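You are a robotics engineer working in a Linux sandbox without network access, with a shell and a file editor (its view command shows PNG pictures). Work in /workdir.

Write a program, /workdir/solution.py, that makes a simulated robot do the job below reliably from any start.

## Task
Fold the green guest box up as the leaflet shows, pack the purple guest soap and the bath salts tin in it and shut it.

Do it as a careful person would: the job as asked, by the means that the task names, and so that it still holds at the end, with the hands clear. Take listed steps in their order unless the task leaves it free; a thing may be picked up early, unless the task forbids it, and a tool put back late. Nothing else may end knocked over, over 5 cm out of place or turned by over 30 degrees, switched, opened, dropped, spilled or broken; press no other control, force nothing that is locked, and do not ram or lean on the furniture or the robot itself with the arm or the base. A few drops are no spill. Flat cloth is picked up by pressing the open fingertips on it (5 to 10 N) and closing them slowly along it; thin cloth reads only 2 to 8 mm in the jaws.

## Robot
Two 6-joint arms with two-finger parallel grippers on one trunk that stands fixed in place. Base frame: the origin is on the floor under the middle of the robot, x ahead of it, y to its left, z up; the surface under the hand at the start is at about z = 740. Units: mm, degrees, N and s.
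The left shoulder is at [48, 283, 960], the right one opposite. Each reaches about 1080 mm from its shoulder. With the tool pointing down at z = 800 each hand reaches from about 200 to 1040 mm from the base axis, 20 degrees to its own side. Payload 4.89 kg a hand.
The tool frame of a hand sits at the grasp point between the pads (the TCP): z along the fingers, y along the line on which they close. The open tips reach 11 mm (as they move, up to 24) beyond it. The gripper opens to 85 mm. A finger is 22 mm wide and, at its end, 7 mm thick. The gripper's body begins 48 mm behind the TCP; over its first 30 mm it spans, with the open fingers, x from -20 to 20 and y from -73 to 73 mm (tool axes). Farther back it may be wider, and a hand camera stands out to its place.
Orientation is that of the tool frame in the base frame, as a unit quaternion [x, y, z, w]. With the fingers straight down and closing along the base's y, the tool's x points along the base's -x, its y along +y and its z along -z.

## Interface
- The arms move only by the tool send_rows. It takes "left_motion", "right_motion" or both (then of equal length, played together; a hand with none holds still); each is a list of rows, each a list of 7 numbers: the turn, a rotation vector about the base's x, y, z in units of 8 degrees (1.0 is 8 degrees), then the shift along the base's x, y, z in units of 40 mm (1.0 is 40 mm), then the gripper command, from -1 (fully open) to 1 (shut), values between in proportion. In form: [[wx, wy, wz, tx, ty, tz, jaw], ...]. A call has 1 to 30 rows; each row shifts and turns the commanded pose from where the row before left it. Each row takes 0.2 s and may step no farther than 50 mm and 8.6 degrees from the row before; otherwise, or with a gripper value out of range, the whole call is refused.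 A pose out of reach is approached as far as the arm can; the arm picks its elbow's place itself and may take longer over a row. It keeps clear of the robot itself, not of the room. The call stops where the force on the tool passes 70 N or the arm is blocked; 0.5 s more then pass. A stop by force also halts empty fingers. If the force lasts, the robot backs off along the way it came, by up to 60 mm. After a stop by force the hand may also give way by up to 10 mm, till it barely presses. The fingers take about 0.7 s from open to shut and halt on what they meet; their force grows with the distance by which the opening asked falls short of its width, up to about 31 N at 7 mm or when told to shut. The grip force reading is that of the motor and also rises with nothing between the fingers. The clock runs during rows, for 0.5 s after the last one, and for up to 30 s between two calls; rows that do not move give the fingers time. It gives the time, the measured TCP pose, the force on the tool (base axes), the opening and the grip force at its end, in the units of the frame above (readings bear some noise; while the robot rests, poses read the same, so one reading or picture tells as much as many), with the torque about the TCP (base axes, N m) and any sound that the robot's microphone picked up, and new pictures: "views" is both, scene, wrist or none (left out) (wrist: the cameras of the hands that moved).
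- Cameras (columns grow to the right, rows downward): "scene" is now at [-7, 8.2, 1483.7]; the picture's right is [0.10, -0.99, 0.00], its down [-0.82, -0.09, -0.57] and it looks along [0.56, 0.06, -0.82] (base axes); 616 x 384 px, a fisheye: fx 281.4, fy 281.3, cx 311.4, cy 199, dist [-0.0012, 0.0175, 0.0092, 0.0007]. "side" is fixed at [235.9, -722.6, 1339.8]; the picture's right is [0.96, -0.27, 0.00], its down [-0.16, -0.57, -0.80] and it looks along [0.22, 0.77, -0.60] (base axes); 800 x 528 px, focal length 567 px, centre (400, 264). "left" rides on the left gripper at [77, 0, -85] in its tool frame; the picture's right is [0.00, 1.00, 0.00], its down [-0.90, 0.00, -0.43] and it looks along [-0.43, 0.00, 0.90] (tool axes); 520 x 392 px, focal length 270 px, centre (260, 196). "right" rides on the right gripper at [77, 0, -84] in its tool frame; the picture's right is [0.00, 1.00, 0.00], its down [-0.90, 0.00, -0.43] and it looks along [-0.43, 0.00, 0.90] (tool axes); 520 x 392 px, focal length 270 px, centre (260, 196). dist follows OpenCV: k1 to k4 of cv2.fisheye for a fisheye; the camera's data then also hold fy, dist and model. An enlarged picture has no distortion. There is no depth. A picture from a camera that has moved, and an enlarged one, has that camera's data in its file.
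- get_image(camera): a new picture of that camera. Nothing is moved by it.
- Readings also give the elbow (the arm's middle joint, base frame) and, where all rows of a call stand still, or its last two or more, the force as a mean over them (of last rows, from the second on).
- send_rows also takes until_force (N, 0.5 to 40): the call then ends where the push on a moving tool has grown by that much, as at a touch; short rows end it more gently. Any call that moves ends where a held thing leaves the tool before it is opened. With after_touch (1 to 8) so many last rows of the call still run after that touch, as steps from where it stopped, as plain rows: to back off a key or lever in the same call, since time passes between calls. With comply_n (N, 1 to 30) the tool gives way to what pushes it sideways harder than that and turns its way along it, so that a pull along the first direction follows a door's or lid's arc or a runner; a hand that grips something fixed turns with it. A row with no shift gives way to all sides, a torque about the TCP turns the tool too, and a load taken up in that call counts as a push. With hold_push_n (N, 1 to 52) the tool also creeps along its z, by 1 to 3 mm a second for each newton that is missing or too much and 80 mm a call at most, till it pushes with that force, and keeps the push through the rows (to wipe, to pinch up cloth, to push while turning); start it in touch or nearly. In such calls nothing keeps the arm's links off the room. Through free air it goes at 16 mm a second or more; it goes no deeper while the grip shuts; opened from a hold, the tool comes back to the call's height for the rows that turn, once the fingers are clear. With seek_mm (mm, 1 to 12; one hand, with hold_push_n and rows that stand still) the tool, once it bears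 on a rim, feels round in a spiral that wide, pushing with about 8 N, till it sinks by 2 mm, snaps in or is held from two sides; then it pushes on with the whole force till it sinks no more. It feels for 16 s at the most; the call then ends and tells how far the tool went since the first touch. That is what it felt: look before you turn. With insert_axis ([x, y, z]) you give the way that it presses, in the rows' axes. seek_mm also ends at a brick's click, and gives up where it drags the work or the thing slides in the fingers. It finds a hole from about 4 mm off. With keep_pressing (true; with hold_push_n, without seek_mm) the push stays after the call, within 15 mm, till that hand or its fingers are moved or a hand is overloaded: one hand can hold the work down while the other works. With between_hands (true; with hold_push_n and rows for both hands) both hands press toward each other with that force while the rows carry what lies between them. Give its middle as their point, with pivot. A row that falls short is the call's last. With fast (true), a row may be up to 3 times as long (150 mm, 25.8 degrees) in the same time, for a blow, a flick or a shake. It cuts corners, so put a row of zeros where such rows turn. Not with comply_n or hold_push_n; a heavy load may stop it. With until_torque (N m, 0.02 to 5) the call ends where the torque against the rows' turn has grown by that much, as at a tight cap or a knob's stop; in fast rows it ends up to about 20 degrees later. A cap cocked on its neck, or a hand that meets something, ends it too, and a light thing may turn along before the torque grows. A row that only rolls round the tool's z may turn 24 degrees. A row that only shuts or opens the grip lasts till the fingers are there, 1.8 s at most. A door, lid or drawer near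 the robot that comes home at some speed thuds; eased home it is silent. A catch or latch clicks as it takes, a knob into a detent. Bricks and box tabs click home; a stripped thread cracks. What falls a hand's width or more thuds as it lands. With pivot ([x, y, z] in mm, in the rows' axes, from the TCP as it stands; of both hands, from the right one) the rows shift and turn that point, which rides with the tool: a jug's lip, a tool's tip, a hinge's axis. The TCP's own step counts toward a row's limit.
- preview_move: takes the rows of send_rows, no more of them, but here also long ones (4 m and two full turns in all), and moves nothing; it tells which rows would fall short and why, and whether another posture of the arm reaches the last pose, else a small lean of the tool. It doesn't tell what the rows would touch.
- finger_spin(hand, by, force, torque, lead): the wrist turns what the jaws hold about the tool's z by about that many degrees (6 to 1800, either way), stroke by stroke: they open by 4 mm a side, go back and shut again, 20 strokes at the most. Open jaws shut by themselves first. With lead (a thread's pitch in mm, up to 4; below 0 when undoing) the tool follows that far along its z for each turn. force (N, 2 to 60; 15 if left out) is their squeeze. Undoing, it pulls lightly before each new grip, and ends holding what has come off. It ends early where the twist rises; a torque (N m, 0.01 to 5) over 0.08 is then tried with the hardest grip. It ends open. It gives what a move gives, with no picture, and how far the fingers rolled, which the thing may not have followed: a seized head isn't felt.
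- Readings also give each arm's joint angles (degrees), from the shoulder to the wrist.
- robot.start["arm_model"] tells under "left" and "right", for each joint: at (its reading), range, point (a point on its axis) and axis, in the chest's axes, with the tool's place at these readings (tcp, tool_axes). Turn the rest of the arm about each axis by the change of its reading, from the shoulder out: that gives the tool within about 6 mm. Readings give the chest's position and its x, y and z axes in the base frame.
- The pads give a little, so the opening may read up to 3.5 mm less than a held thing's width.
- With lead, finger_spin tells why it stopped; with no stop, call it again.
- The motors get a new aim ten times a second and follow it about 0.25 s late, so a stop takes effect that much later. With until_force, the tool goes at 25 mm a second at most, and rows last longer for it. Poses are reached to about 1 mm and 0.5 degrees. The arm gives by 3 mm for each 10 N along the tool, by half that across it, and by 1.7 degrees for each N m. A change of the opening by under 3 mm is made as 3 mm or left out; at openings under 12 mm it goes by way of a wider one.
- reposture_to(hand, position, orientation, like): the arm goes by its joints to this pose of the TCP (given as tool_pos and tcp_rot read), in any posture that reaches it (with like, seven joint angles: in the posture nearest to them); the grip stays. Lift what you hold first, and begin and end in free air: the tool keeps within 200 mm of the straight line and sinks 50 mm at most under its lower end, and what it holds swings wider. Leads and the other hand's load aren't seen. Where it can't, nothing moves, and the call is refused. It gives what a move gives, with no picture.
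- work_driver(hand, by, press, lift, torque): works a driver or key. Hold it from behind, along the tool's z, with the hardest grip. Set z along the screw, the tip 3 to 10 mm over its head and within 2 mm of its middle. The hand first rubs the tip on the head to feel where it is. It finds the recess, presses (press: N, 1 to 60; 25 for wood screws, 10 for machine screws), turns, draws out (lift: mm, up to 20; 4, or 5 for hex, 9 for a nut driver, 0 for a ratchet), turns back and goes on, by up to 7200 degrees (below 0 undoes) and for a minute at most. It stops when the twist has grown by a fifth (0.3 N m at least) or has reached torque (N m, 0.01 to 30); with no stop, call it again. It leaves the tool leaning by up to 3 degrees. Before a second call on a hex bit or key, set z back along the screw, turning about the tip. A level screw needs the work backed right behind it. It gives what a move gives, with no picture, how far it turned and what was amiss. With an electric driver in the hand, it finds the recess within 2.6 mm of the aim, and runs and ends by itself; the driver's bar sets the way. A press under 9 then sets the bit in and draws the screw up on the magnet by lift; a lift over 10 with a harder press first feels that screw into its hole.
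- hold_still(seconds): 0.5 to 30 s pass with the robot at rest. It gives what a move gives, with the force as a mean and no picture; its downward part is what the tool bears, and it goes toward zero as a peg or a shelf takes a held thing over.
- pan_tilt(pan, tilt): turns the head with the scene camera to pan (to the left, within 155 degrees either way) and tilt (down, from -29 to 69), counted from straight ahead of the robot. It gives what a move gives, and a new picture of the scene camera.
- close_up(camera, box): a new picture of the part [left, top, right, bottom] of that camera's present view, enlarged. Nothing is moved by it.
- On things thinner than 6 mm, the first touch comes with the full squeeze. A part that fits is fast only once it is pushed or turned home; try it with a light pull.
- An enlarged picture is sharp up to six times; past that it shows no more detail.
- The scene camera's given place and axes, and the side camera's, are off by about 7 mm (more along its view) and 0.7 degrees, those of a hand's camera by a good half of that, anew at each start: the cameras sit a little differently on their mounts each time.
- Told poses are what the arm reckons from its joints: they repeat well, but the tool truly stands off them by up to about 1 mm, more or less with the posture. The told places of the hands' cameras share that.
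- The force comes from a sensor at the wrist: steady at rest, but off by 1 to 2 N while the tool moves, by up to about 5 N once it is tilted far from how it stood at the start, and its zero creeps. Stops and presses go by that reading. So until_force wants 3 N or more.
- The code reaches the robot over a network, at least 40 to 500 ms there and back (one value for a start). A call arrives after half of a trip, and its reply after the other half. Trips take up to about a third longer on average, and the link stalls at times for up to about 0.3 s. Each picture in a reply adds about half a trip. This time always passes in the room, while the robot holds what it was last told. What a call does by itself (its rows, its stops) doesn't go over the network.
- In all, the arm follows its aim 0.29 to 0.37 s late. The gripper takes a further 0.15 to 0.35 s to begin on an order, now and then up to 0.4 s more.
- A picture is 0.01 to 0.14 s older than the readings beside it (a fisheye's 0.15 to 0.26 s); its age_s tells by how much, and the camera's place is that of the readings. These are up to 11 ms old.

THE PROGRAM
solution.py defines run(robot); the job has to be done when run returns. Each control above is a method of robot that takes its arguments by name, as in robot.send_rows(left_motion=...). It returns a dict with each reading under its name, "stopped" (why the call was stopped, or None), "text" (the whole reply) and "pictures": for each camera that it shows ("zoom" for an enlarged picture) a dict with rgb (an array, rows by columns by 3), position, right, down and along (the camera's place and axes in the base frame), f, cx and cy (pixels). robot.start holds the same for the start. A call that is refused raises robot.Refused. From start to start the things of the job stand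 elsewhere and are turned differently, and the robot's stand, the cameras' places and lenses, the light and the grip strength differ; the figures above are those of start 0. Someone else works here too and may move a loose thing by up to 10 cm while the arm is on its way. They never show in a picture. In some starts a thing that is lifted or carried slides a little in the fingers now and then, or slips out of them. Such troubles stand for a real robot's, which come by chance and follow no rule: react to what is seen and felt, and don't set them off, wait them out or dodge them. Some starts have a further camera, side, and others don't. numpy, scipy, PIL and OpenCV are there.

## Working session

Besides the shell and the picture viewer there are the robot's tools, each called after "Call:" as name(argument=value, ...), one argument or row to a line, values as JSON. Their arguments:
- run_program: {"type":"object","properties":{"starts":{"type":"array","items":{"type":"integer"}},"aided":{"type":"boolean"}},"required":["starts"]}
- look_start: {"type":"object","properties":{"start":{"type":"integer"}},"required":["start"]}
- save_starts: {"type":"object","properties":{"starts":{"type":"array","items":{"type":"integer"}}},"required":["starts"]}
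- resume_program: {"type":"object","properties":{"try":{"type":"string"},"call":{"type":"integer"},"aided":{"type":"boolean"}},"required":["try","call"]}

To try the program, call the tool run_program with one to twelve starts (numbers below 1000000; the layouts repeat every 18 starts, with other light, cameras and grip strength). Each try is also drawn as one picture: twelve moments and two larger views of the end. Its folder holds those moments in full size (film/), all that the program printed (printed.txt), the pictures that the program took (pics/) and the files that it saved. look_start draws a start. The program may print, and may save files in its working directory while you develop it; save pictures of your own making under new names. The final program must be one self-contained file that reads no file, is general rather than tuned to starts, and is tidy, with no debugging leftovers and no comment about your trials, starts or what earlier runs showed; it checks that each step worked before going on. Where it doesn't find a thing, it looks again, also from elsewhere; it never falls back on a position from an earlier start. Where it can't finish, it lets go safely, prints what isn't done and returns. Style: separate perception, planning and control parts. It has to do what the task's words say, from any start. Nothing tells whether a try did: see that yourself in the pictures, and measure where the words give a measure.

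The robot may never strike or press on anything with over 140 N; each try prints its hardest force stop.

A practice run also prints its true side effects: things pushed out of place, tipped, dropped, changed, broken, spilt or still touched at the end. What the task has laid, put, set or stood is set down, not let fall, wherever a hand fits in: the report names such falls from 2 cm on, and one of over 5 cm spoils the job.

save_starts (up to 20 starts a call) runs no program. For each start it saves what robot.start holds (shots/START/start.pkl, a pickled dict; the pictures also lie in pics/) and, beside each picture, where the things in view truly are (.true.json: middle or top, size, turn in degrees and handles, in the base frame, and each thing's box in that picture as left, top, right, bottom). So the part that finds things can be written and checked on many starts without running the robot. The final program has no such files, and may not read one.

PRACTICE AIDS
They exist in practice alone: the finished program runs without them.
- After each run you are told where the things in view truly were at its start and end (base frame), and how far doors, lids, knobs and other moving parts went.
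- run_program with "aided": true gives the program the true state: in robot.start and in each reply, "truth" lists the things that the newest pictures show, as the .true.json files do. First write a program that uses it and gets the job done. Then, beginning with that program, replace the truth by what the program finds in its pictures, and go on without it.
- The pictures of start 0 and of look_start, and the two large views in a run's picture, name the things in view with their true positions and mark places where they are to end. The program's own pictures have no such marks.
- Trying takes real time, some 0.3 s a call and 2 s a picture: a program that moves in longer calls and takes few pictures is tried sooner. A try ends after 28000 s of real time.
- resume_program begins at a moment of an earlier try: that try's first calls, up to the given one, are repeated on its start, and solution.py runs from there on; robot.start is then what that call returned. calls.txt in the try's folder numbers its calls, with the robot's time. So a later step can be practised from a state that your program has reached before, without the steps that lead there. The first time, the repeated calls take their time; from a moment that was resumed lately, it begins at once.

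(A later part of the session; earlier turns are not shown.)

Call:
run_program(
  starts=[30,32,33,34],
  aided=true,
)

```text
start 30: the program ran to its end; ended at 552 s after 255 calls; force stops 0; side effects: none; picture: runs/042_start30/film.png
truly, at the start (base frame, mm): green guest box middle [346.0, -151.0, 741.0], turned 175.0 degrees; purple guest soap middle [497.0, 175.0, 754.0], turned 109.0 degrees; green guest box inside top [346.0, -152.0, 742.0], turned 175.0 degrees; bath salts tin middle [405.0, 148.0, 754.0], turned 98.0 degrees; guest box leaflet middle [669.0, -200.0, 873.0], turned -94.0 degrees; red soap tray middle [451.0, 161.0, 745.0], turned 106.0 degrees; green guest box left side middle [453.0, -159.0, 741.0], turned to -0.0 degrees (shut 90.0, open 0.0); green guest box left back ear middle [446.0, -248.0, 741.0], turned to 0.0 degrees (shut 90.0, open 0.0); green guest box left front ear middle [460.0, -71.0, 741.0], turned to -0.0 degrees (shut 90.0, open 0.0); green guest box left lid wing middle [429.0, -336.0, 741.0], turned to 0.0 degrees (shut 90.0, open 0.0); green guest box back wall middle [339.0, -240.0, 741.0], turned to -0.0 degrees (shut 90.0, open 0.0); green guest box front wall middle [353.0, -62.0, 741.0], turned to -0.0 degrees (shut 90.0, open 0.0); green guest box lid middle [332.0, -325.0, 741.0], turned to -0.0 degrees (shut 90.0, open 0.0); green guest box wall top middle [355.0, -32.0, 741.0], turned to -0.0 degrees (shut 90.0, open 0.0); green guest box inner wall middle [357.0, -4.0, 741.0], turned to -0.0 degrees (shut 90.0, open 0.0); green guest box lid flap middle [325.0, -406.0, 741.0], turned to -0.0 degrees (shut 90.0, open 0.0)
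truly, at the end (base frame, mm): green guest box middle [429.0, -35.0, 741.0], turned 175.0 degrees; purple guest soap middle [401.0, -37.0, 751.0], turned 175.0 degrees; green guest box inside top [429.0, -37.0, 742.0], turned 175.0 degrees; bath salts tin middle [467.0, -42.0, 752.0], turned 98.0 degrees; red soap tray middle [451.0, 161.0, 745.0], turned 106.0 degrees; green guest box wall top middle [434.0, 25.0, 795.0], turned to 86.5 degrees (shut 90.0, open 0.0); green guest box front wall middle [434.0, 27.0, 768.0], turned to 89.5 degrees (shut 90.0, open 0.0); green guest box right front ear middle [382.0, 29.0, 768.0], turned to 89.6 degrees (shut 90.0, open 0.0); green guest box inner wall middle [433.0, 22.0, 769.0], turned to 92.7 degrees (shut 90.0, open 0.0); green guest box lid flap middle [433.0, 19.0, 771.0], turned to 88.0 degrees (shut 90.0, open 0.0); green guest box left front ear middle [485.0, 20.0, 767.0], turned to 89.6 degrees (shut 90.0, open 0.0); green guest box lid middle [428.0, -40.0, 794.0], turned to 91.9 degrees (shut 90.0, open 0.0); green guest box right lid wing middle [353.0, -31.0, 774.0], turned to 94.6 degrees (shut 90.0, open 0.0); green guest box right side middle [348.0, -29.0, 768.0], turned to 89.3 degrees (shut 90.0, open 0.0)
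truly, parts that move: green guest box left side turns from 90 (shut) to 0 (open) degrees: -0 at the start, -0 to 91.6 on the way, 90.7 at the end; green guest box left back ear turns from 90 (shut) to 0 (open) degrees: 0 at the start, -0.1 to 108.8 on the way, 90 at the end; green guest box left front ear turns from 90 (shut) to 0 (open) degrees: -0 at the start, -0.1 to 164 on the way, 89.6 at the end; green guest box left lid wing turns from 90 (shut) to 0 (open) degrees: 0 at the start, 0 to 95.6 on the way, 94.9 at the end; green guest box back wall turns from 90 (shut) to 0 (open) degrees: -0 at the start, -0.1 to 88.6 on the way, 88.6 at the end; green guest box front wall turns from 90 (shut) to 0 (open) degrees: -0 at the start, -0 to 90.5 on the way, 89.5 at the end; green guest box lid turns from 90 (shut) to 0 (open) degrees: -0 at the start, -0.2 to 91.9 on the way, 91.9 at the end; green guest box wall top turns from 90 (shut) to 0 (open) degrees: -0 at the start, -0 to 88.1 on the way, 86.5 at the end
The box is folded, packed and shut.

start 32: the program ran to its end; ended at 440 s after 214 calls; force stops 0; side effects: none; picture: runs/042_start32/film.png
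truly, at the start (base frame, mm): green guest box middle [391.0, -32.0, 741.0], turned 179.0 degrees; purple guest soap middle [337.0, 328.0, 754.0], turned -126.0 degrees; green guest box inside top [391.0, -33.0, 742.0], turned 179.0 degrees; bath salts tin middle [412.0, 267.0, 754.0], turned -137.0 degrees; guest box leaflet middle [687.0, -75.0, 873.0], turned -81.0 degrees; green guest box left front ear middle [501.0, 55.0, 741.0], turned to -0.0 degrees (shut 90.0, open 0.0); green guest box left side middle [500.0, -34.0, 741.0], turned to -0.0 degrees (shut 90.0, open 0.0); green guest box left back ear middle [497.0, -123.0, 741.0], turned to 0.0 degrees (shut 90.0, open 0.0); green guest box front wall middle [394.0, 57.0, 741.0], turned to -0.0 degrees (shut 90.0, open 0.0); green guest box wall top middle [394.0, 87.0, 741.0], turned to -0.0 degrees (shut 90.0, open 0.0); red soap tray middle [374.0, 298.0, 745.0], turned -129.0 degrees; green guest box inner wall middle [395.0, 116.0, 741.0], turned to -0.0 degrees (shut 90.0, open 0.0); green guest box back wall middle [389.0, -121.0, 741.0], turned to -0.0 degrees (shut 90.0, open 0.0); green guest box left lid wing middle [485.0, -212.0, 741.0], turned to 0.0 degrees (shut 90.0, open 0.0); green guest box lid middle [388.0, -207.0, 741.0], turned to -0.0 degrees (shut 90.0, open 0.0); green guest box right front ear middle [286.0, 60.0, 741.0], turned to -0.0 degrees (shut 90.0, open 0.0)
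truly, at the end (base frame, mm): green guest box middle [401.0, -18.0, 741.0], turned -177.0 degrees; purple guest soap middle [370.0, -22.0, 751.0], turned -177.0 degrees; green guest box inside top [402.0, -19.0, 742.0], turned -177.0 degrees; bath salts tin middle [437.0, -18.0, 752.0], turned -138.0 degrees; red soap tray middle [374.0, 298.0, 745.0], turned -129.0 degrees; green guest box wall top middle [399.0, 42.0, 795.0], turned to 92.3 degrees (shut 90.0, open 0.0); green guest box left front ear middle [450.0, 45.0, 767.0], turned to 89.6 degrees (shut 90.0, open 0.0); green guest box front wall middle [398.0, 45.0, 768.0], turned to 89.5 degrees (shut 90.0, open 0.0); green guest box inner wall middle [399.0, 40.0, 768.0], turned to 87.0 degrees (shut 90.0, open 0.0); green guest box lid flap middle [399.0, 36.0, 769.0], turned to 86.0 degrees (shut 90.0, open 0.0); green guest box right front ear middle [348.0, 40.0, 767.0], turned to 89.6 degrees (shut 90.0, open 0.0); green guest box lid middle [402.0, -23.0, 793.0], turned to 93.8 degrees (shut 90.0, open 0.0); green guest box left lid wing middle [477.0, -17.0, 773.0], turned to 94.7 degrees (shut 90.0, open 0.0); green guest box left side middle [482.0, -14.0, 768.0], turned to 91.2 degrees (shut 90.0, open 0.0); green guest box right lid wing middle [326.0, -24.0, 773.0], turned to 94.6 degrees (shut 90.0, open 0.0); green guest box right side middle [321.0, -21.0, 768.0], turned to 91.3 degrees (shut 90.0, open 0.0)
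truly, parts that move: green guest box left front ear turns from 90 (shut) to 0 (open) degrees: -0 at the start, -0.2 to 90.1 on the way, 89.6 at the end; green guest box left side turns from 90 (shut) to 0 (open) degrees: -0 at the start, -0 to 91.6 on the way, 91.2 at the end; green guest box left back ear turns from 90 (shut) to 0 (open) degrees: 0 at the start, -0.2 to 104.4 on the way, 89.6 at the end; green guest box front wall turns from 90 (shut) to 0 (open) degrees: -0 at the start, -0 to 90.6 on the way, 89.5 at the end; green guest box wall top turns from 90 (shut) to 0 (open) degrees: -0 at the start, -0 to 93.6 on the way, 92.3 at the end; green guest box inner wall turns from 90 (shut) to 0 (open) degrees: -0 at the start, -0 to 133.1 on the way, 87 at the end; green guest box back wall turns from 90 (shut) to 0 (open) degrees: -0 at the start, -0.1 to 87.9 on the way, 87.9 at the end; green guest box left lid wing turns from 90 (shut) to 0 (open) degrees: 0 at the start, 0 to 95.6 on the way, 94.7 at the end
The box is folded, packed and shut.

start 33: the program ran to its end; ended at 524 s after 220 calls; force stops 0; side effects: none; picture: runs/042_start33/film.png
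truly, at the start (base frame, mm): green guest box middle [400.0, -30.0, 741.0], turned -180.0 degrees; purple guest soap middle [318.0, 254.0, 754.0], turned -18.0 degrees; green guest box inside top [400.0, -31.0, 742.0], turned -180.0 degrees; bath salts tin middle [352.0, 343.0, 754.0], turned -29.0 degrees; guest box leaflet middle [688.0, -119.0, 873.0], turned -87.0 degrees; green guest box left side middle [508.0, -30.0, 741.0], turned to -0.0 degrees (shut 90.0, open 0.0); green guest box left back ear middle [508.0, -118.0, 741.0], turned to 0.0 degrees (shut 90.0, open 0.0); green guest box left front ear middle [508.0, 59.0, 741.0], turned to -0.0 degrees (shut 90.0, open 0.0); green guest box left lid wing middle [498.0, -208.0, 741.0], turned to 0.0 degrees (shut 90.0, open 0.0); green guest box back wall middle [400.0, -119.0, 741.0], turned to -0.0 degrees (shut 90.0, open 0.0); green guest box front wall middle [400.0, 59.0, 741.0], turned to -0.0 degrees (shut 90.0, open 0.0); green guest box wall top middle [400.0, 89.0, 741.0], turned to -0.0 degrees (shut 90.0, open 0.0); green guest box lid middle [400.0, -205.0, 741.0], turned to -0.0 degrees (shut 90.0, open 0.0); red soap tray middle [335.0, 298.0, 745.0], turned -21.0 degrees; green guest box inner wall middle [400.0, 118.0, 741.0], turned to -0.0 degrees (shut 90.0, open 0.0); green guest box right side middle [292.0, -30.0, 741.0], turned to -0.0 degrees (shut 90.0, open 0.0)
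truly, at the end (base frame, mm): green guest box middle [427.0, -34.0, 741.0], turned 176.0 degrees; purple guest soap middle [399.0, -35.0, 751.0], turned -4.0 degrees; green guest box inside top [427.0, -35.0, 742.0], turned 176.0 degrees; bath salts tin middle [467.0, -38.0, 752.0], turned -30.0 degrees; red soap tray middle [335.0, 298.0, 745.0], turned -21.0 degrees; green guest box wall top middle [431.0, 26.0, 795.0], turned to 89.0 degrees (shut 90.0, open 0.0); green guest box front wall middle [431.0, 29.0, 768.0], turned to 89.5 degrees (shut 90.0, open 0.0); green guest box right front ear middle [380.0, 30.0, 767.0], turned to 89.6 degrees (shut 90.0, open 0.0); green guest box inner wall middle [431.0, 24.0, 768.0], turned to 90.3 degrees (shut 90.0, open 0.0); green guest box lid flap middle [431.0, 20.0, 769.0], turned to 86.1 degrees (shut 90.0, open 0.0); green guest box left front ear middle [482.0, 23.0, 767.0], turned to 89.6 degrees (shut 90.0, open 0.0); green guest box lid middle [427.0, -39.0, 793.0], turned to 93.8 degrees (shut 90.0, open 0.0)
truly, parts that move: green guest box left side turns from 90 (shut) to 0 (open) degrees: -0 at the start, -0 to 91.6 on the way, 91.3 at the end; green guest box left back ear turns from 90 (shut) to 0 (open) degrees: 0 at the start, -0.1 to 103.5 on the way, 89.9 at the end; green guest box left front ear turns from 90 (shut) to 0 (open) degrees: -0 at the start, -0.1 to 162.5 on the way, 89.6 at the end; green guest box left lid wing turns from 90 (shut) to 0 (open) degrees: 0 at the start, 0 to 95.5 on the way, 95 at the end; green guest box back wall turns from 90 (shut) to 0 (open) degrees: -0 at the start, -0 to 87.9 on the way, 87.9 at the end; green guest box front wall turns from 90 (shut)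 to 0 (open) degrees: -0 at the start, -0 to 90.6 on the way, 89.5 at the end; green guest box wall top turns from 90 (shut) to 0 (open) degrees: -0 at the start, -0 to 90 on the way, 89 at the end; green guest box lid turns from 90 (shut) to 0 (open) degrees: -0 at the start, -0.2 to 93.8 on the way, 93.8 at the end
The box is folded, packed and shut.

start 34: the program ran to its end; ended at 608 s after 249 calls; force stops 0; side effects: none; picture: runs/042_start34/film.png
truly, at the start (base frame, mm): green guest box middle [343.0, -212.0, 741.0], turned -163.0 degrees; purple guest soap middle [472.0, 206.0, 754.0], turned -155.0 degrees; green guest box inside top [344.0, -213.0, 742.0], turned -163.0 degrees; bath salts tin middle [508.0, 118.0, 754.0], turned -166.0 degrees; guest box leaflet middle [696.0, -200.0, 873.0], turned -96.0 degrees; green guest box left back ear middle [472.0, -265.0, 741.0], turned to 0.0 degrees (shut 90.0, open 0.0); green guest box left side middle [447.0, -180.0, 741.0], turned to -0.0 degrees (shut 90.0, open 0.0); green guest box left lid wing middle [489.0, -354.0, 741.0], turned to 0.0 degrees (shut 90.0, open 0.0); green guest box left front ear middle [420.0, -95.0, 741.0], turned to -0.0 degrees (shut 90.0, open 0.0); green guest box back wall middle [370.0, -297.0, 741.0], turned to -0.0 degrees (shut 90.0, open 0.0); red soap tray middle [490.0, 162.0, 745.0], turned -158.0 degrees; green guest box lid middle [395.0, -379.0, 741.0], turned to -0.0 degrees (shut 90.0, open 0.0); green guest box front wall middle [317.0, -127.0, 741.0], turned to -0.0 degrees (shut 90.0, open 0.0); green guest box wall top middle [308.0, -99.0, 741.0], turned to -0.0 degrees (shut 90.0, open 0.0); green guest box inner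 wall middle [300.0, -71.0, 741.0], turned to -0.0 degrees (shut 90.0, open 0.0); green guest box lid flap middle [419.0, -457.0, 741.0], turned to -0.0 degrees (shut 90.0, open 0.0)
truly, at the end (base frame, mm): green guest box middle [357.0, -55.0, 741.0], turned -158.0 degrees; purple guest soap middle [333.0, -68.0, 751.0], turned -158.0 degrees; green guest box inside top [358.0, -57.0, 742.0], turned -158.0 degrees; bath salts tin middle [396.0, -44.0, 752.0], turned -167.0 degrees; red soap tray middle [490.0, 162.0, 745.0], turned -158.0 degrees; green guest box left front ear middle [382.0, 19.0, 767.0], turned to 89.6 degrees (shut 90.0, open 0.0); green guest box wall top middle [335.0, 0.0, 795.0], turned to 89.6 degrees (shut 90.0, open 0.0); green guest box front wall middle [334.0, 2.0, 768.0], turned to 89.5 degrees (shut 90.0, open 0.0); green guest box inner wall middle [336.0, -2.0, 768.0], turned to 89.9 degrees (shut 90.0, open 0.0); green guest box lid flap middle [337.0, -5.0, 770.0], turned to 86.2 degrees (shut 90.0, open 0.0); green guest box left side middle [432.0, -26.0, 768.0], turned to 91.3 degrees (shut 90.0, open 0.0); green guest box left lid wing middle [428.0, -30.0, 773.0], turned to 94.8 degrees (shut 90.0, open 0.0)
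truly, parts that move: green guest box left back ear turns from 90 (shut) to 0 (open) degrees: 0 at the start, -0.3 to 105.9 on the way, 89.8 at the end; green guest box left side turns from 90 (shut) to 0 (open) degrees: -0 at the start, -0 to 91.6 on the way, 91.3 at the end; green guest box left lid wing turns from 90 (shut) to 0 (open) degrees: 0 at the start, 0 to 95.5 on the way, 94.8 at the end; green guest box left front ear turns from 90 (shut) to 0 (open) degrees: -0 at the start, -0.3 to 90.8 on the way, 89.6 at the end; green guest box back wall turns from 90 (shut) to 0 (open) degrees: -0 at the start, -0 to 87.9 on the way, 87.9 at the end; green guest box lid turns from 90 (shut) to 0 (open) degrees: -0 at the start, -0.2 to 93.4 on the way, 93.4 at the end; green guest box front wall turns from 90 (shut) to 0 (open) degrees: -0 at the start, -0 to 90.6 on the way, 89.5 at the end; green guest box wall top turns from 90 (shut) to 0 (open) degrees: -0 at the start, -1.4 to 90.8 on the way, 89.6 at the end
The box is folded, packed and shut.
```

```bash
cd /workdir; python3 dev/sum.py 042
```

```text
042_start30 t=512 drags=5  MOVED#53(near back ear)('-24.5', '-5.8', '-0.9') LF#68(near back ear) LF#72(far back ear) LF#91(inner wall) LF#98(inner wall) LF#101(roll_front_wall) clickF(-6 4 32) MOVED#134(near wing)('-2.7', '-13.8', '0.4') LF#175(flap) LF#181(flap) LF#254(shut_lid)
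    NS74:73 FS74:73 NBE92:92 FBE91:91 NFE88:87 FFE91:91 IW28:26 FW36:40/IW36:26 NW97:95 FW-1:95 FW96:95 F51:50 BW24:26/L1:0 L91:91
    The box is folded, packed and shut.
042_start32 t=406 drags=1  LF#72(inner wall) clickF(-11 4 51) LF#213(shut_lid)
    NS74:73 FS73:73 NBE93:93 FBE92:93 NFE88:87 FFE89:87 IW28:26 FW43:43/IW25:26 NW97:95 FW-1:95 FW96:95 F51:49 BW25:26/L1:0 L92:93
    The box is folded, packed and shut.
042_start33 t=482 drags=2  clickF(-6 5 47) LF#148(flap) LF#155(flap)
    NS75:73 FS74:73 NBE95:96 FBE92:92 NFE88:86 FFE90:90 IW27:25 FW41:42/IW32:25 NW97:95 FW-1:95 FW96:95 F51:49 BW24:25/L1:0 L93:93
    The box is folded, packed and shut.
042_start34 t=563 drags=4  clickF(-6 8 47) LF#135(near wing) LF#143(near wing) LF#145(near wing) LF#147(near wing) LF#176(flap) LF#182(flap)
    NS75:73 FS73:73 NBE92:93 FBE92:93 NFE88:87 FFE87:87 IW26:26 FW46:46/IW28:26 NW-1:95 NW-1:95 NW59:95 NW98:95 FW-1:95 FW96:95 F51:49 BW26:26/L0:0 L92:93
    The box is folded, packed and shut.
```

```bash
cd /workdir; ls; wc -l src/*; ls tries 2>/dev/null | tail -5
```

```text
__pycache__
dev
pics
runs
shots
solution.py
src
start0
  115 src/1_geometry.py
  152 src/2_box.py
  295 src/3_perception.py
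  406 src/4_planning.py
  288 src/5_control.py
  347 src/6_job.py
 1603 total
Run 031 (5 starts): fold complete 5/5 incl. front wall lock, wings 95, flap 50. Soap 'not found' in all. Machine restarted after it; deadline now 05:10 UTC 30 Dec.
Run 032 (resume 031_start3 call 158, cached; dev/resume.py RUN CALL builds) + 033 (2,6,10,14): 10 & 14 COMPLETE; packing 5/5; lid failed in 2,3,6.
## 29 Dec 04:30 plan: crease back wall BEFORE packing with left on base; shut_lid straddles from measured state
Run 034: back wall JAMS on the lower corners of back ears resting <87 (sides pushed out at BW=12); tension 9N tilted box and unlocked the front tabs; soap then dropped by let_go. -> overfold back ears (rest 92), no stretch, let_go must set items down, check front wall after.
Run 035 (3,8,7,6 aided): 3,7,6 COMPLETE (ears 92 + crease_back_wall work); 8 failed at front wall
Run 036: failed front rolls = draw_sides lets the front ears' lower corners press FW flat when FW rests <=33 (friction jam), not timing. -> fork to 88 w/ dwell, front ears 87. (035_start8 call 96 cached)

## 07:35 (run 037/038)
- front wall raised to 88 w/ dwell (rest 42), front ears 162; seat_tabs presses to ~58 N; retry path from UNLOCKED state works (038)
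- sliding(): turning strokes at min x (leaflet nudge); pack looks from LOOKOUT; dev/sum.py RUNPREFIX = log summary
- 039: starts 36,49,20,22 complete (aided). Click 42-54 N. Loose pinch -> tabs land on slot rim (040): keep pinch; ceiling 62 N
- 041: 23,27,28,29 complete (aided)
```

```bash
cd /workdir; cat src/6_job*
```

```text
# ======================================================================================
# The job
# ======================================================================================

ANY_ANGLE = range(0, 112, 3)
FRONT = {'front wall': range(0, 57, 4), 'inner wall': range(18, 91, 5)}
REAR = {'back wall': range(0, 91, 6), 'lid': range(0, 91, 6)}


class Job:
    """The steps of the leaflet and the packing, each with its check."""

    def __init__(self, robot):
        self.robot = robot
        self.bench = Bench(robot)
        self.box = self.bench.box
        self.tray = self.placer = None
        self.failures = 0

    def survey(self):
        """Finds the blank and what stands round it, and calibrates the hands' cameras on it."""
        bench, box = self.bench, self.box
        bench.park(*HANDS)
        for pan in (0, -20, 20):
            view = View(self.robot.pan_tilt(pan=pan, tilt=57)['pictures']['scene'])
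            rough = rough_frame(view, box, 300, range(-180, 180, 4))
            if rough:
                break
        else:
            raise Trouble('the flat box was not found')
        seen = fit_box([view], rough, {})
        box.frame = rough = seen.frame if seen else rough
        found = [find_tray(view), find_leaflet(view, rough)]
        self.calibrate('right')
        error = box.frame.place - rough.place
        error = error * (1, 1, 0) * (np.linalg.norm(error[:2]) < 25)
        found = [each and each._replace(frame=Frame(*each.frame.place + error)) for each in found]
        self.tray = found[0]
        self.placer = Placer([each for each in found if each], box.frame)
        bench.park('right')
        origin = box.frame.origin
        self.calibrate('left')
        if np.linalg.norm(origin - box.frame.origin) < 4:
            bench.arms.offset['left'] = origin - box.frame.origin

    def calibrate(self, hand):
        bench, box = self.bench, self.box
        views = []
        for pose in overviews(hand):
            bench.travel(hand, pose)
            views.append(bench.view(hand))
        start = rough_frame(views[0], box, 132, range(-32, 33, 4))
        seen = start and fit_box(views, start, {}, calibrate=True)
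        if not seen:
            raise Trouble(f'the {hand} camera did not find the flat box')
        box.frame, bench.mounts[hand] = seen.frame, seen.mount

    def glance(self, hand):
        """Corrects the box's place from where the hand is; returns the view and whether it could."""
        view, held = self.bench.view(hand), self.bench.held
        seen = locate_box(view, self.box, bool(held))
        if seen:
            self.box.frame = seen.frame
            if held and np.linalg.norm((self.bench.aim(held.hand).p - held.pose.p)[:2]) > 20:
                raise Trouble('the box has moved from under the hand')
        return view, bool(seen)

    def find_box(self, hand):
        if self.glance(hand)[1]:
            return
        self.bench.park(other(hand))
        for pose in overviews(hand):
            self.bench.travel(hand, pose.opened(self.bench.aim(hand).w))
            if self.glance(hand)[1]:
                return
        raise Trouble('the box was not found')

    def measure(self, hand, ranges, good=lambda angles: True):
        """Reads the angles of worked creases; looks again from elsewhere unless they are plain and good."""
        bench, box = self.bench, self.box
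        here = bench.aim(hand)
        camera = here.R.apply(U)
        for shift in (0 * Z, 20 * Z + 45 * camera, 35 * Z + 50 * OWN_SIDE[hand], 45 * Z + 70 * camera):
            if shift.any():
                bench.travel(hand, here.moved(shift))
            found = crease_angles(self.glance(hand)[0], box, ranges)
            if found:
                box.angles.update(found)
                box.unsure -= set(found)
                if good(box.angles):
                    return
        raise Trouble(f'the {" and the ".join(ranges)} did not stay as folded')

    def make_room(self, step):
        """Slides the box to where the hands can do the step, if they cannot where it lies."""
        bench, hand = self.bench, HOLDS[step].hand
        steps = list(HOLDS)[list(HOLDS).index(step):]
        for _ in range(4):
            goal = self.placer.better_place(self.box, steps, 18 if self.failures else 9)
            if not goal:
                return
            bench.release()
            bench.park(other(hand))
            bench.travel(hand, dragging(hand).at_height(CLEAR))
            self.find_box(hand)
            bench.drag(hand, goal)
            self.find_box(hand)

    def hold_for(self, step):
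        bench, hold = self.bench, HOLDS[step]
        if bench.held is hold:
            return
        if bench.held and bench.held.hand == hold.hand and abs(bench.held.pose.p - hold.pose.p)[1] < 20:
            bench.release(20)
            bench.hold(hold, 20)
            return
        bench.release()
        bench.park(other(hold.hand))
        bench.travel(hold.hand, hold.pose.at_height(max(CLEAR, hold.pose.tips[2] + 70)))
        self.find_box(hold.hand)
        bench.hold(hold)

    def lift_edge(self, name):
        """Gets the fingers behind a panel's edge; returns its angle then and the shift of the path."""
        bench, fold, angle = self.bench, FOLDS[name], self.box.angles.get(name, 0)
        self.box.unsure.add(name)
        if angle > 12:
            bench.travel(fold.hand, fold.behind(angle))
            return min(angle, 80) - 8, 0 * Z
        for skim in (.3, 0, .5, -.3, .2, .6):
            self.glance(fold.hand)
            shift = bench.lift_edge(fold, skim)
            if shift is not None:
                return 35, shift
        raise Trouble(f'the edge of the {name} could not be lifted')

    def fold_edge(self, name):
        bench, box, fold = self.bench, self.box, FOLDS[name]
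        self.make_room(name)
        self.hold_for(name)
        bench.travel(fold.hand, fold.beside(bench.GAP, CLEAR))
        if name in box.unsure:
            self.measure(fold.hand, {name: ANY_ANGLE})
        if box.angles.get(name, 0) < fold.least:
            angle, shift = self.lift_edge(name)
            bench.move(fold.hand, [pose.moved(shift) for pose in fold.sweep(angle) + fold.retreat()])
            box.angles[name] = fold.rest
            self.measure(fold.hand, {name: ANY_ANGLE}, lambda angles: angles[name] >= fold.least)

    def fold_ear(self, name):
        bench, hand = self.bench, other(HOLDS[name].hand)
        rest, least = (92, 85) if 'back' in name else (89, 80)
        self.make_room(name)
        self.hold_for(name)
        path = ear_path(name)
        bench.travel(hand, path[0].at_height(CLEAR))
        self.glance(hand)
        self.box.unsure.add(name)
        bench.move(hand, path)
        self.box.angles[name] = rest
        self.measure(hand, {name: ANY_ANGLE}, lambda angles: angles[name] > least)

    def raise_front_wall(self):
        """Breaks the front wall's crease, unless it rests well off the table already."""
        bench, box = self.bench, self.box
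        self.hold_for('inner wall')
        bench.travel('left', tips_at((0, 90, 140), pointing(V), 36))
        if box.unsure:
            self.measure('left', FRONT)
        if box.angles.get('front wall', 0) < 37:
            path = front_raise(box.angles.get('front wall', 0), box.angles['inner wall'])
            bench.travel('left', path[0].at_height(CLEAR))
            self.glance('left')
            box.unsure.update(FRONT)
            bench.move('left', path)
            box.angles['front wall'] = 42
        bench.travel('left', tips_at((0, 200, CLEAR + 10), pointing(-U)))
        bench.release()

    def roll_front_wall(self):
        bench, box = self.bench, self.box
        self.raise_front_wall()
        bench.travel('right', drawing(72, CLEAR - 50))
        self.measure('right', FRONT, lambda angles: angles['front wall'] > 25)
        bench.draw_sides()
        box.unsure.update(FRONT)
        path = front_roll(box.angles['front wall'], box.angles['inner wall'] + box.angles.get('wall top', 0))
        bench.travel('left', path[0])
        bench.move('left', path)
        bench.pinch_front_wall()
        box.angles.update(UNLOCKED)
        if not bench.seat_tabs():
            raise Trouble('the tabs did not click into their slots')
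        box.angles.update(LOCKED)
        box.unsure.clear()
        bench.leave_back_ears()
        bench.park('right')
        bench.travel('left', dragging('left').at_height(CLEAR))
        self.find_box('left')

    def measure_rear(self, good=lambda angles: True):
        self.bench.travel('right', tips_at((10, -110, 220), pointing(-U), 40))
        self.measure('right', REAR, good)

    def crease_back_wall(self):
        """Breaks the back wall's crease while the empty box can still be held by its base."""
        bench, box = self.bench, self.box
        if box.unsure:
            self.measure_rear()
        self.make_room('lid')
        self.hold_for('back wall')
        path = LID_PATH.swing(*(box.angles.get(name, 0) for name in (*REAR, 'flap')))
        bench.travel('right', path[0].backed(55))
        self.glance('right')
        box.unsure.update(REAR)
        bench.move('right', path)
        box.angles.update({'back wall': 32, 'flap': box.angles['flap'] - 4})
        self.measure_rear(lambda angles: angles['back wall'] > max(16, angles['lid']))

    def spot(self, item, near, radius):
        """The foot and the turn of an item that stands about at near, as the left camera sees it from here."""
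        frame = self.box.frame
        found = find_item(self.bench.view('left'), item, frame.to_base(near), near[2], radius)
        if found:
            yaw = (found.place[2] - frame.place[2] + 90) % 180 - 90
            return frame.from_base(found.origin) + near[2] * Z, yaw * (item is SOAP)
        return None

    def on_floor(self, point):
        """The point of the tray, the base or the table under a point."""
        point = point * (1, 1, 0)
        if self.tray and self.tray.gap(self.box.frame.to_base(point)) < -8:
            return point + TRAY_FLOOR * Z
        return point + CARD * Z * (abs(point[0]) < 81 and -233 < point[1] < 62)

    def search(self, item):
        """Looks for an item on the tray, then in the box and on the table round both."""
        tray = self.box.frame.from_base(self.tray.frame.origin) if self.tray else 300 * V
        for centre in (tray, 0 * V, tray / 2, tray + 100 * V, tray - 100 * U, tray + 70 * U):
            self.bench.travel('left', tips_at(centre + (20, 0, 170), pointing(-U), 85))
            found = self.spot(item, self.on_floor(centre), 190)
            if found:
                return found
        raise Trouble(f'the {item.name} was not found')

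    def fetch(self, item):
        """Hovers over the item until it is seen to lie still under the hand, and grips it."""
        foot, yaw = self.search(item)
        for _ in range(5):
            before = self.on_floor(foot)
            self.bench.travel('left', gripping(item, before, yaw, 30).at_height(85))
            foot, yaw = self.spot(item, before, 120) or self.search(item)
            if np.linalg.norm(foot - before) < 8:
                break
        self.bench.pick(item, self.on_floor(foot), yaw)

    def pack(self, item):
        bench, berth = self.bench, BERTHS[item]
        bench.release()
        bench.park('right')
        self.fetch(item)
        goal, lookout = (gripping(item, foot, 0, -4) for foot in (berth, LOOKOUT))
        bench.carry(item, lookout.at_height(CARRY))
        self.find_box('left')
        hanging = bench.aim('left').tips - (goal.tips - berth)
        foot, _ = self.spot(item, hanging, 25) or (hanging, 0)
        bench.carry(item, goal.at_height(CARRY).moved((hanging - foot) * U))
        if not bench.set_down(item, goal.tips[2]):
            raise Trouble(f'the {item.name} slipped from the fingers')
        bench.travel('left', lookout.at_height(CLEAR).opened(bench.aim('left').w))
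        self.find_box('left')
        found = self.spot(item, berth, 60)
        if not found or np.linalg.norm((found[0] - berth) * (1, .3, 0)) > 5 or abs(found[1]) > 12:
            raise Trouble(f'the {item.name} does not lie in its place')

    def shut_lid(self):
        bench, box, path = self.bench, self.box, LID_PATH
        if box.unsure:
            self.measure_rear()
        self.hold_for('lid')
        push, tuck = path.wings_in(box.angles['back wall'], box.angles['lid']), path.flap_in()
        bench.move('right', bench.way('right', push[0], 220), BRISK)
        self.glance('right')
        box.unsure.update(REAR)
        bench.move('right', push[:2])
        free = bench.force('right')
        for what, part in (('wings', push[2:]), ('flap', tuck[:-3]), ('flap', tuck[-3:])):
            bench.move('right', part)
            if np.linalg.norm(bench.force('right') - free) > 12:
                raise Trouble(f'the {what} did not go in')
        bench.move('right', path.down())
        bench.move('right', [bench.aim('right').moved(z * Z) for z in (3, 10, 30, 80)])
        box.angles.update(SHUT)
        bench.release()
        bench.park('left')
        bench.travel('right', tips_at((-15, 0, 140), pointing(-U, 22, -U), 85))
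        self.measure('right', {'lid': range(20, 97, 2)}, lambda angles: angles['lid'] > 84)

    def steps(self):
        return ([('finding the flat box', self.survey)]
                + [(f'folding the {name} up', partial(self.fold_edge, name)) for name in ('near side', 'far side')]
                + [(f'folding the {name} in', partial(self.fold_ear, name)) for name in EARS]
                + [('lifting the inner wall', partial(self.fold_edge, 'inner wall')),
                   ('locking the front wall', self.roll_front_wall)]
                + [(f'folding the {name} up', partial(self.fold_edge, name))
                   for name in ('near wing', 'far wing', 'flap')]
                + [('creasing the back wall', self.crease_back_wall)]
                + [(f'packing the {item.name}', partial(self.pack, item)) for item in BERTHS]
                + [('shutting the lid', self.shut_lid)])

    def let_go(self):
        """The working hand first, so that the box is held until nothing pushes it."""
        bench = self.bench
        holder = bench.held.hand if bench.held else 'left'
        bench.held = None
        bench.put_back()
        for hand in (other(holder), holder):
            pose = bench.aim(hand)
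            if pose.tips[2] < 200:
                pose = pose.opened(min(85, pose.w + 14))
                bench.play(hand, [pose.moved(3 * Z)] * 3 + [pose.moved(15 * Z), pose.at_height(200)])
            bench.play(hand, [self.box.frame.pose_from_base(parked(hand))], BRISK)

    def attempt(self, action, tries=4):
        """Runs a step, again from free hands if need be; returns its last trouble, or None."""
        for self.failures in range(tries):
            try:
                action()
                return None
            except (Trouble, self.robot.Refused) as trouble:
                last = trouble
                self.let_go()
        return last


def run(robot):
    job = Job(robot)
    steps = job.steps()
    for index, (name, action) in enumerate(steps):
        trouble = job.attempt(action)
        if trouble:
            print(f'Gave up {name}: {trouble}. Not done: ' + ', '.join(name for name, _ in steps[index:]) + '.')
            return
    job.bench.park(*HANDS)
    print('The box is folded, packed and shut.')
```

```bash
cd /workdir; cat src/1_geometry.py src/2_box.py
```

```text
"""Folds the green guest box as its leaflet shows, packs the soap and the tin, and shuts it.

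Parts: geometry, the box, perception, planning, control, the job.
Units are mm, degrees and newtons. Most poses are given in the box's own frame: the origin lies
on the table under the middle of the base, u points to the far side, v to the front wall, z up.
"""
import re
from functools import partial
from itertools import product
from typing import NamedTuple

import cv2
import numpy as np
from scipy import ndimage, optimize
from scipy.spatial.transform import Rotation

# ======================================================================================
# Geometry
# ======================================================================================

U, V, Z = np.eye(3)
TABLE = 740.0
HANDS = ('left', 'right')


class Trouble(Exception):
    """A step did not work."""


def vec(*values):
    return np.array(values, float)


def unit(v):
    return v / (np.linalg.norm(v, axis=-1, keepdims=True) + 1e-12)


def sind(angle):
    return np.sin(np.radians(angle))


def cosd(angle):
    return np.cos(np.radians(angle))


def turn(axis, angle):
    return Rotation.from_rotvec(np.radians(angle) * axis)


def finger_reach(opening):
    """How far the fingertips stand beyond the TCP; they swing on an arc as they close."""
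    return np.sqrt(59.4 ** 2 - (opening / 2 - 5.33) ** 2) - 35.3


class Pose(NamedTuple):
    """Place and orientation of a TCP, and the opening of the jaws."""
    p: np.ndarray
    R: Rotation
    w: float

    @property
    def tips(self):
        return self.p + self.R.apply(Z) * finger_reach(self.w)

    def moved(self, shift):
        return self._replace(p=self.p + shift)

    def backed(self, distance):
        return self.moved(-distance * self.R.apply(Z))

    def opened(self, opening):
        return self._replace(w=opening)

    def at_height(self, z):
        return self.moved((z - self.tips[2]) * Z)


class Frame:
    """A place on the table: x, y and turn in the robot's base frame."""

    def __init__(self, x, y, yaw):
        self.place = vec(x, y, yaw)
        self.origin = vec(x, y, TABLE)
        self.rot = turn(Z, yaw)

    def to_base(self, points):
        return self.origin + np.asarray(points) @ self.rot.as_matrix().T

    def from_base(self, points):
        return (np.asarray(points) - self.origin) @ self.rot.as_matrix()

    def pose_to_base(self, pose):
        return Pose(self.to_base(pose.p), self.rot * pose.R, pose.w)

    def pose_from_base(self, pose):
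        return Pose(self.from_base(pose.p), self.rot.inv() * pose.R, pose.w)


ON_TABLE = Frame(0, 0, 0)


class Obstacle(NamedTuple):
    """A rectangle on the table that the box and the hands keep off."""
    frame: Frame
    half: np.ndarray
    height: float
    recedes: float

    def gap(self, points):
        local = self.frame.from_base(points)
        over = np.abs(local[..., :2]) - self.half
        gap = np.linalg.norm(np.maximum(over, 0), axis=-1) + np.minimum(over.max(-1), 0)
        return np.where(local[..., 2] > self.height, np.inf, gap + self.recedes * local[..., 2])


# ======================================================================================
# The box
# ======================================================================================

CARD = 1.5
WALL = 54.1
LID = 116.9


class Panel(NamedTuple):
    """A piece of the flat blank: what it hangs on, its crease, and its outline."""
    parent: str
    hinge: np.ndarray
    out: np.ndarray
    outline: list


def mirrored(half):
    return half + [(-u, v) for u, v in reversed(half)]


def blank_panels():
    panels = {
        'base': Panel('', vec(0, 0, 0), U, mirrored([(81, -62), (81, 62)])),
        'front wall': Panel('base', vec(0, 62, 0), V, mirrored([(81.7, 62), (81.7, 116)])),
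        'wall top': Panel('front wall', vec(0, 116, 0), V, mirrored([(78.6, 116), (78.6, 120.7)])),
        'inner wall': Panel('wall top', vec(0, 120.7, 0), V, mirrored([(78.6, 120.7), (75.6, 172.8)])),
        'back wall': Panel('base', vec(0, -62, 0), -V, mirrored([(81, -62), (81, -116.1)])),
        'lid': Panel('back wall', vec(0, -116.1, 0), -V, mirrored([(77.6, -116.1), (77.6, -233)])),
        'flap': Panel('lid', vec(0, -233, 0), -V, mirrored([(73.1, -233), (61.2, -280)])),
    }
    side = [(81, -59.6), (135, -59.6), (135, 59.6), (81, 59.6)]
    ear = [(83.9, 59.6), (133.4, 59.6), (133.4, 99), (123.7, 119), (83.9, 119)]
    tab = [(30, 172.8), (61, 172.8), (61, 175), (30, 175)]
    wing = [(77.4, -121.2), (87.9, -124.2), (97.3, -130.8), (105.9, -140.5), (115.7, -155.5),
            (124.3, -173), (124.3, -210.3), (77.4, -228.5)]
    for where, su in (('near', -1), ('far', 1)):
        panels[where + ' side'] = Panel('base', 81 * su * U, su * U, [(su * u, v) for u, v in side])
        panels[where + ' wing'] = Panel('lid', 77.4 * su * U, su * U, [(su * u, v) for u, v in wing])
        panels[where + ' tab'] = Panel('inner wall', 172.8 * V, V, [(su * u, v) for u, v in tab])
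        for end, sv in ((' back ear', -1), (' front ear', 1)):
            panels[where + end] = Panel(where + ' side', 59.6 * sv * V, sv * V,
                                        [(su * u, sv * v) for u, v in ear])
    return panels


PANELS = blank_panels()
SLOTS = [[(su * u, v) for u, v in ((26.3, 55), (63.2, 55), (63.2, 59), (26.3, 59))] for su in (-1, 1)]


def panel_moves(angles):
    """For each panel, the turn and the shift that take it from the flat blank to where it stands."""
    moves = {'base': (np.eye(3), np.zeros(3))}
    for name, panel in list(PANELS.items())[1:]:
        R, shift = moves[name] = moves[panel.parent]
        if angles.get(name):
            fold = turn(np.cross(panel.out, Z), angles[name]).as_matrix()
            pivot = panel.hinge + CARD / 2 * Z
            moves[name] = R @ fold, shift + R @ (pivot - fold @ pivot)
    return moves


def raised(outline, z=CARD / 2):
    return np.column_stack([outline, np.full(len(outline), z)])


def box_shape(angles):
    """Outlines of all panels, folded by the given angles."""
    return {name: raised(PANELS[name].outline) @ R.T + shift for name, (R, shift) in panel_moves(angles).items()}


def rim_points(outline, spacing):
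    """Points along an outline, clear of its corners, and the way out of the outline at each."""
    points, outward = [], []
    for a, b in zip(outline, np.roll(outline, -1, axis=0)):
        count = int(np.linalg.norm(b - a) / spacing)
        normal = unit(np.cross(b - a, Z))
        points += [a + (b - a) * (i + .5) / count for i in range(count)]
        outward += [normal * np.sign(normal @ (a - outline.mean(0)))] * count
    return np.reshape(points, (-1, 3)), np.reshape(outward, (-1, 3))


def within(outline, points):
    """Whether points lie inside a convex outline."""
    corners = np.asarray(outline)
    edges = np.roll(corners, -1, axis=0) - corners
    offsets = points[:, None, :2] - corners
    sides = edges[:, 0] * offsets[..., 1] - edges[:, 1] * offsets[..., 0]
    return (sides > 0).all(1) | (sides < 0).all(1)


def edge_points():
    """Points along the flat panels' outlines and the slots: their panel, place and way off the panel."""
    rims = [(name, *rim_points(raised(panel.outline), 5)) for name, panel in PANELS.items()]
    for slot in SLOTS:
        points, outward = rim_points(raised(slot), 3)
        rims.append(('base', points, -outward))
    return (np.concatenate([[name] * len(points) for name, points, _ in rims]),
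            np.vstack([rim[1] for rim in rims]), np.vstack([rim[2] for rim in rims]))


def hanging_on(creases):
    """The panels that move with any of the creases."""
    names = list(creases)
    for name, panel in PANELS.items():
        if panel.parent in names:
            names.append(name)
    return names


def card_depths(moves, eye, points):
    """How far from the eye each line of sight through the points first meets card."""
    nearest = np.full(len(points), np.inf)
    for name, (R, shift) in moves.items():
        start, rays = (eye - shift) @ R, unit(points - eye) @ R
        depths = (CARD / 2 - start[2]) / (rays[:, 2] + 1e-12)
        spots = start + depths[:, None] * rays
        hit = (depths > 0) & within(PANELS[name].outline, spots)
        if name == 'base':
            hit &= ~np.any([within(slot, spots) for slot in SLOTS], axis=0)
        nearest[hit] = np.minimum(nearest, depths)[hit]
    return nearest


class BoxState:
    """Where the box lies, how its folded creases stand, and which have not been seen since they were worked."""

    def __init__(self, frame):
        self.frame = frame
        self.angles = {}
        self.unsure = set()


LOCKED = {'near side': 91, 'far side': 91, 'near front ear': 90, 'far front ear': 90,
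          'front wall': 90, 'wall top': 87, 'inner wall': 93}
UNLOCKED = {'near side': 77, 'far side': 77, 'front wall': 51, 'wall top': 36, 'inner wall': 70}
SHUT = {'back wall': 89, 'lid': 91, 'flap': 88, 'near wing': 92, 'far wing': 92}


class Item(NamedTuple):
    """A thing to pack: its length, the width across which it is gripped, and its height."""
    name: str
    length: float
    width: float
    height: float


SOAP = Item('soap', 72, 46, 18)
TIN = Item('tin', 50, 50, 19)
TRAY_FLOOR = 5
```

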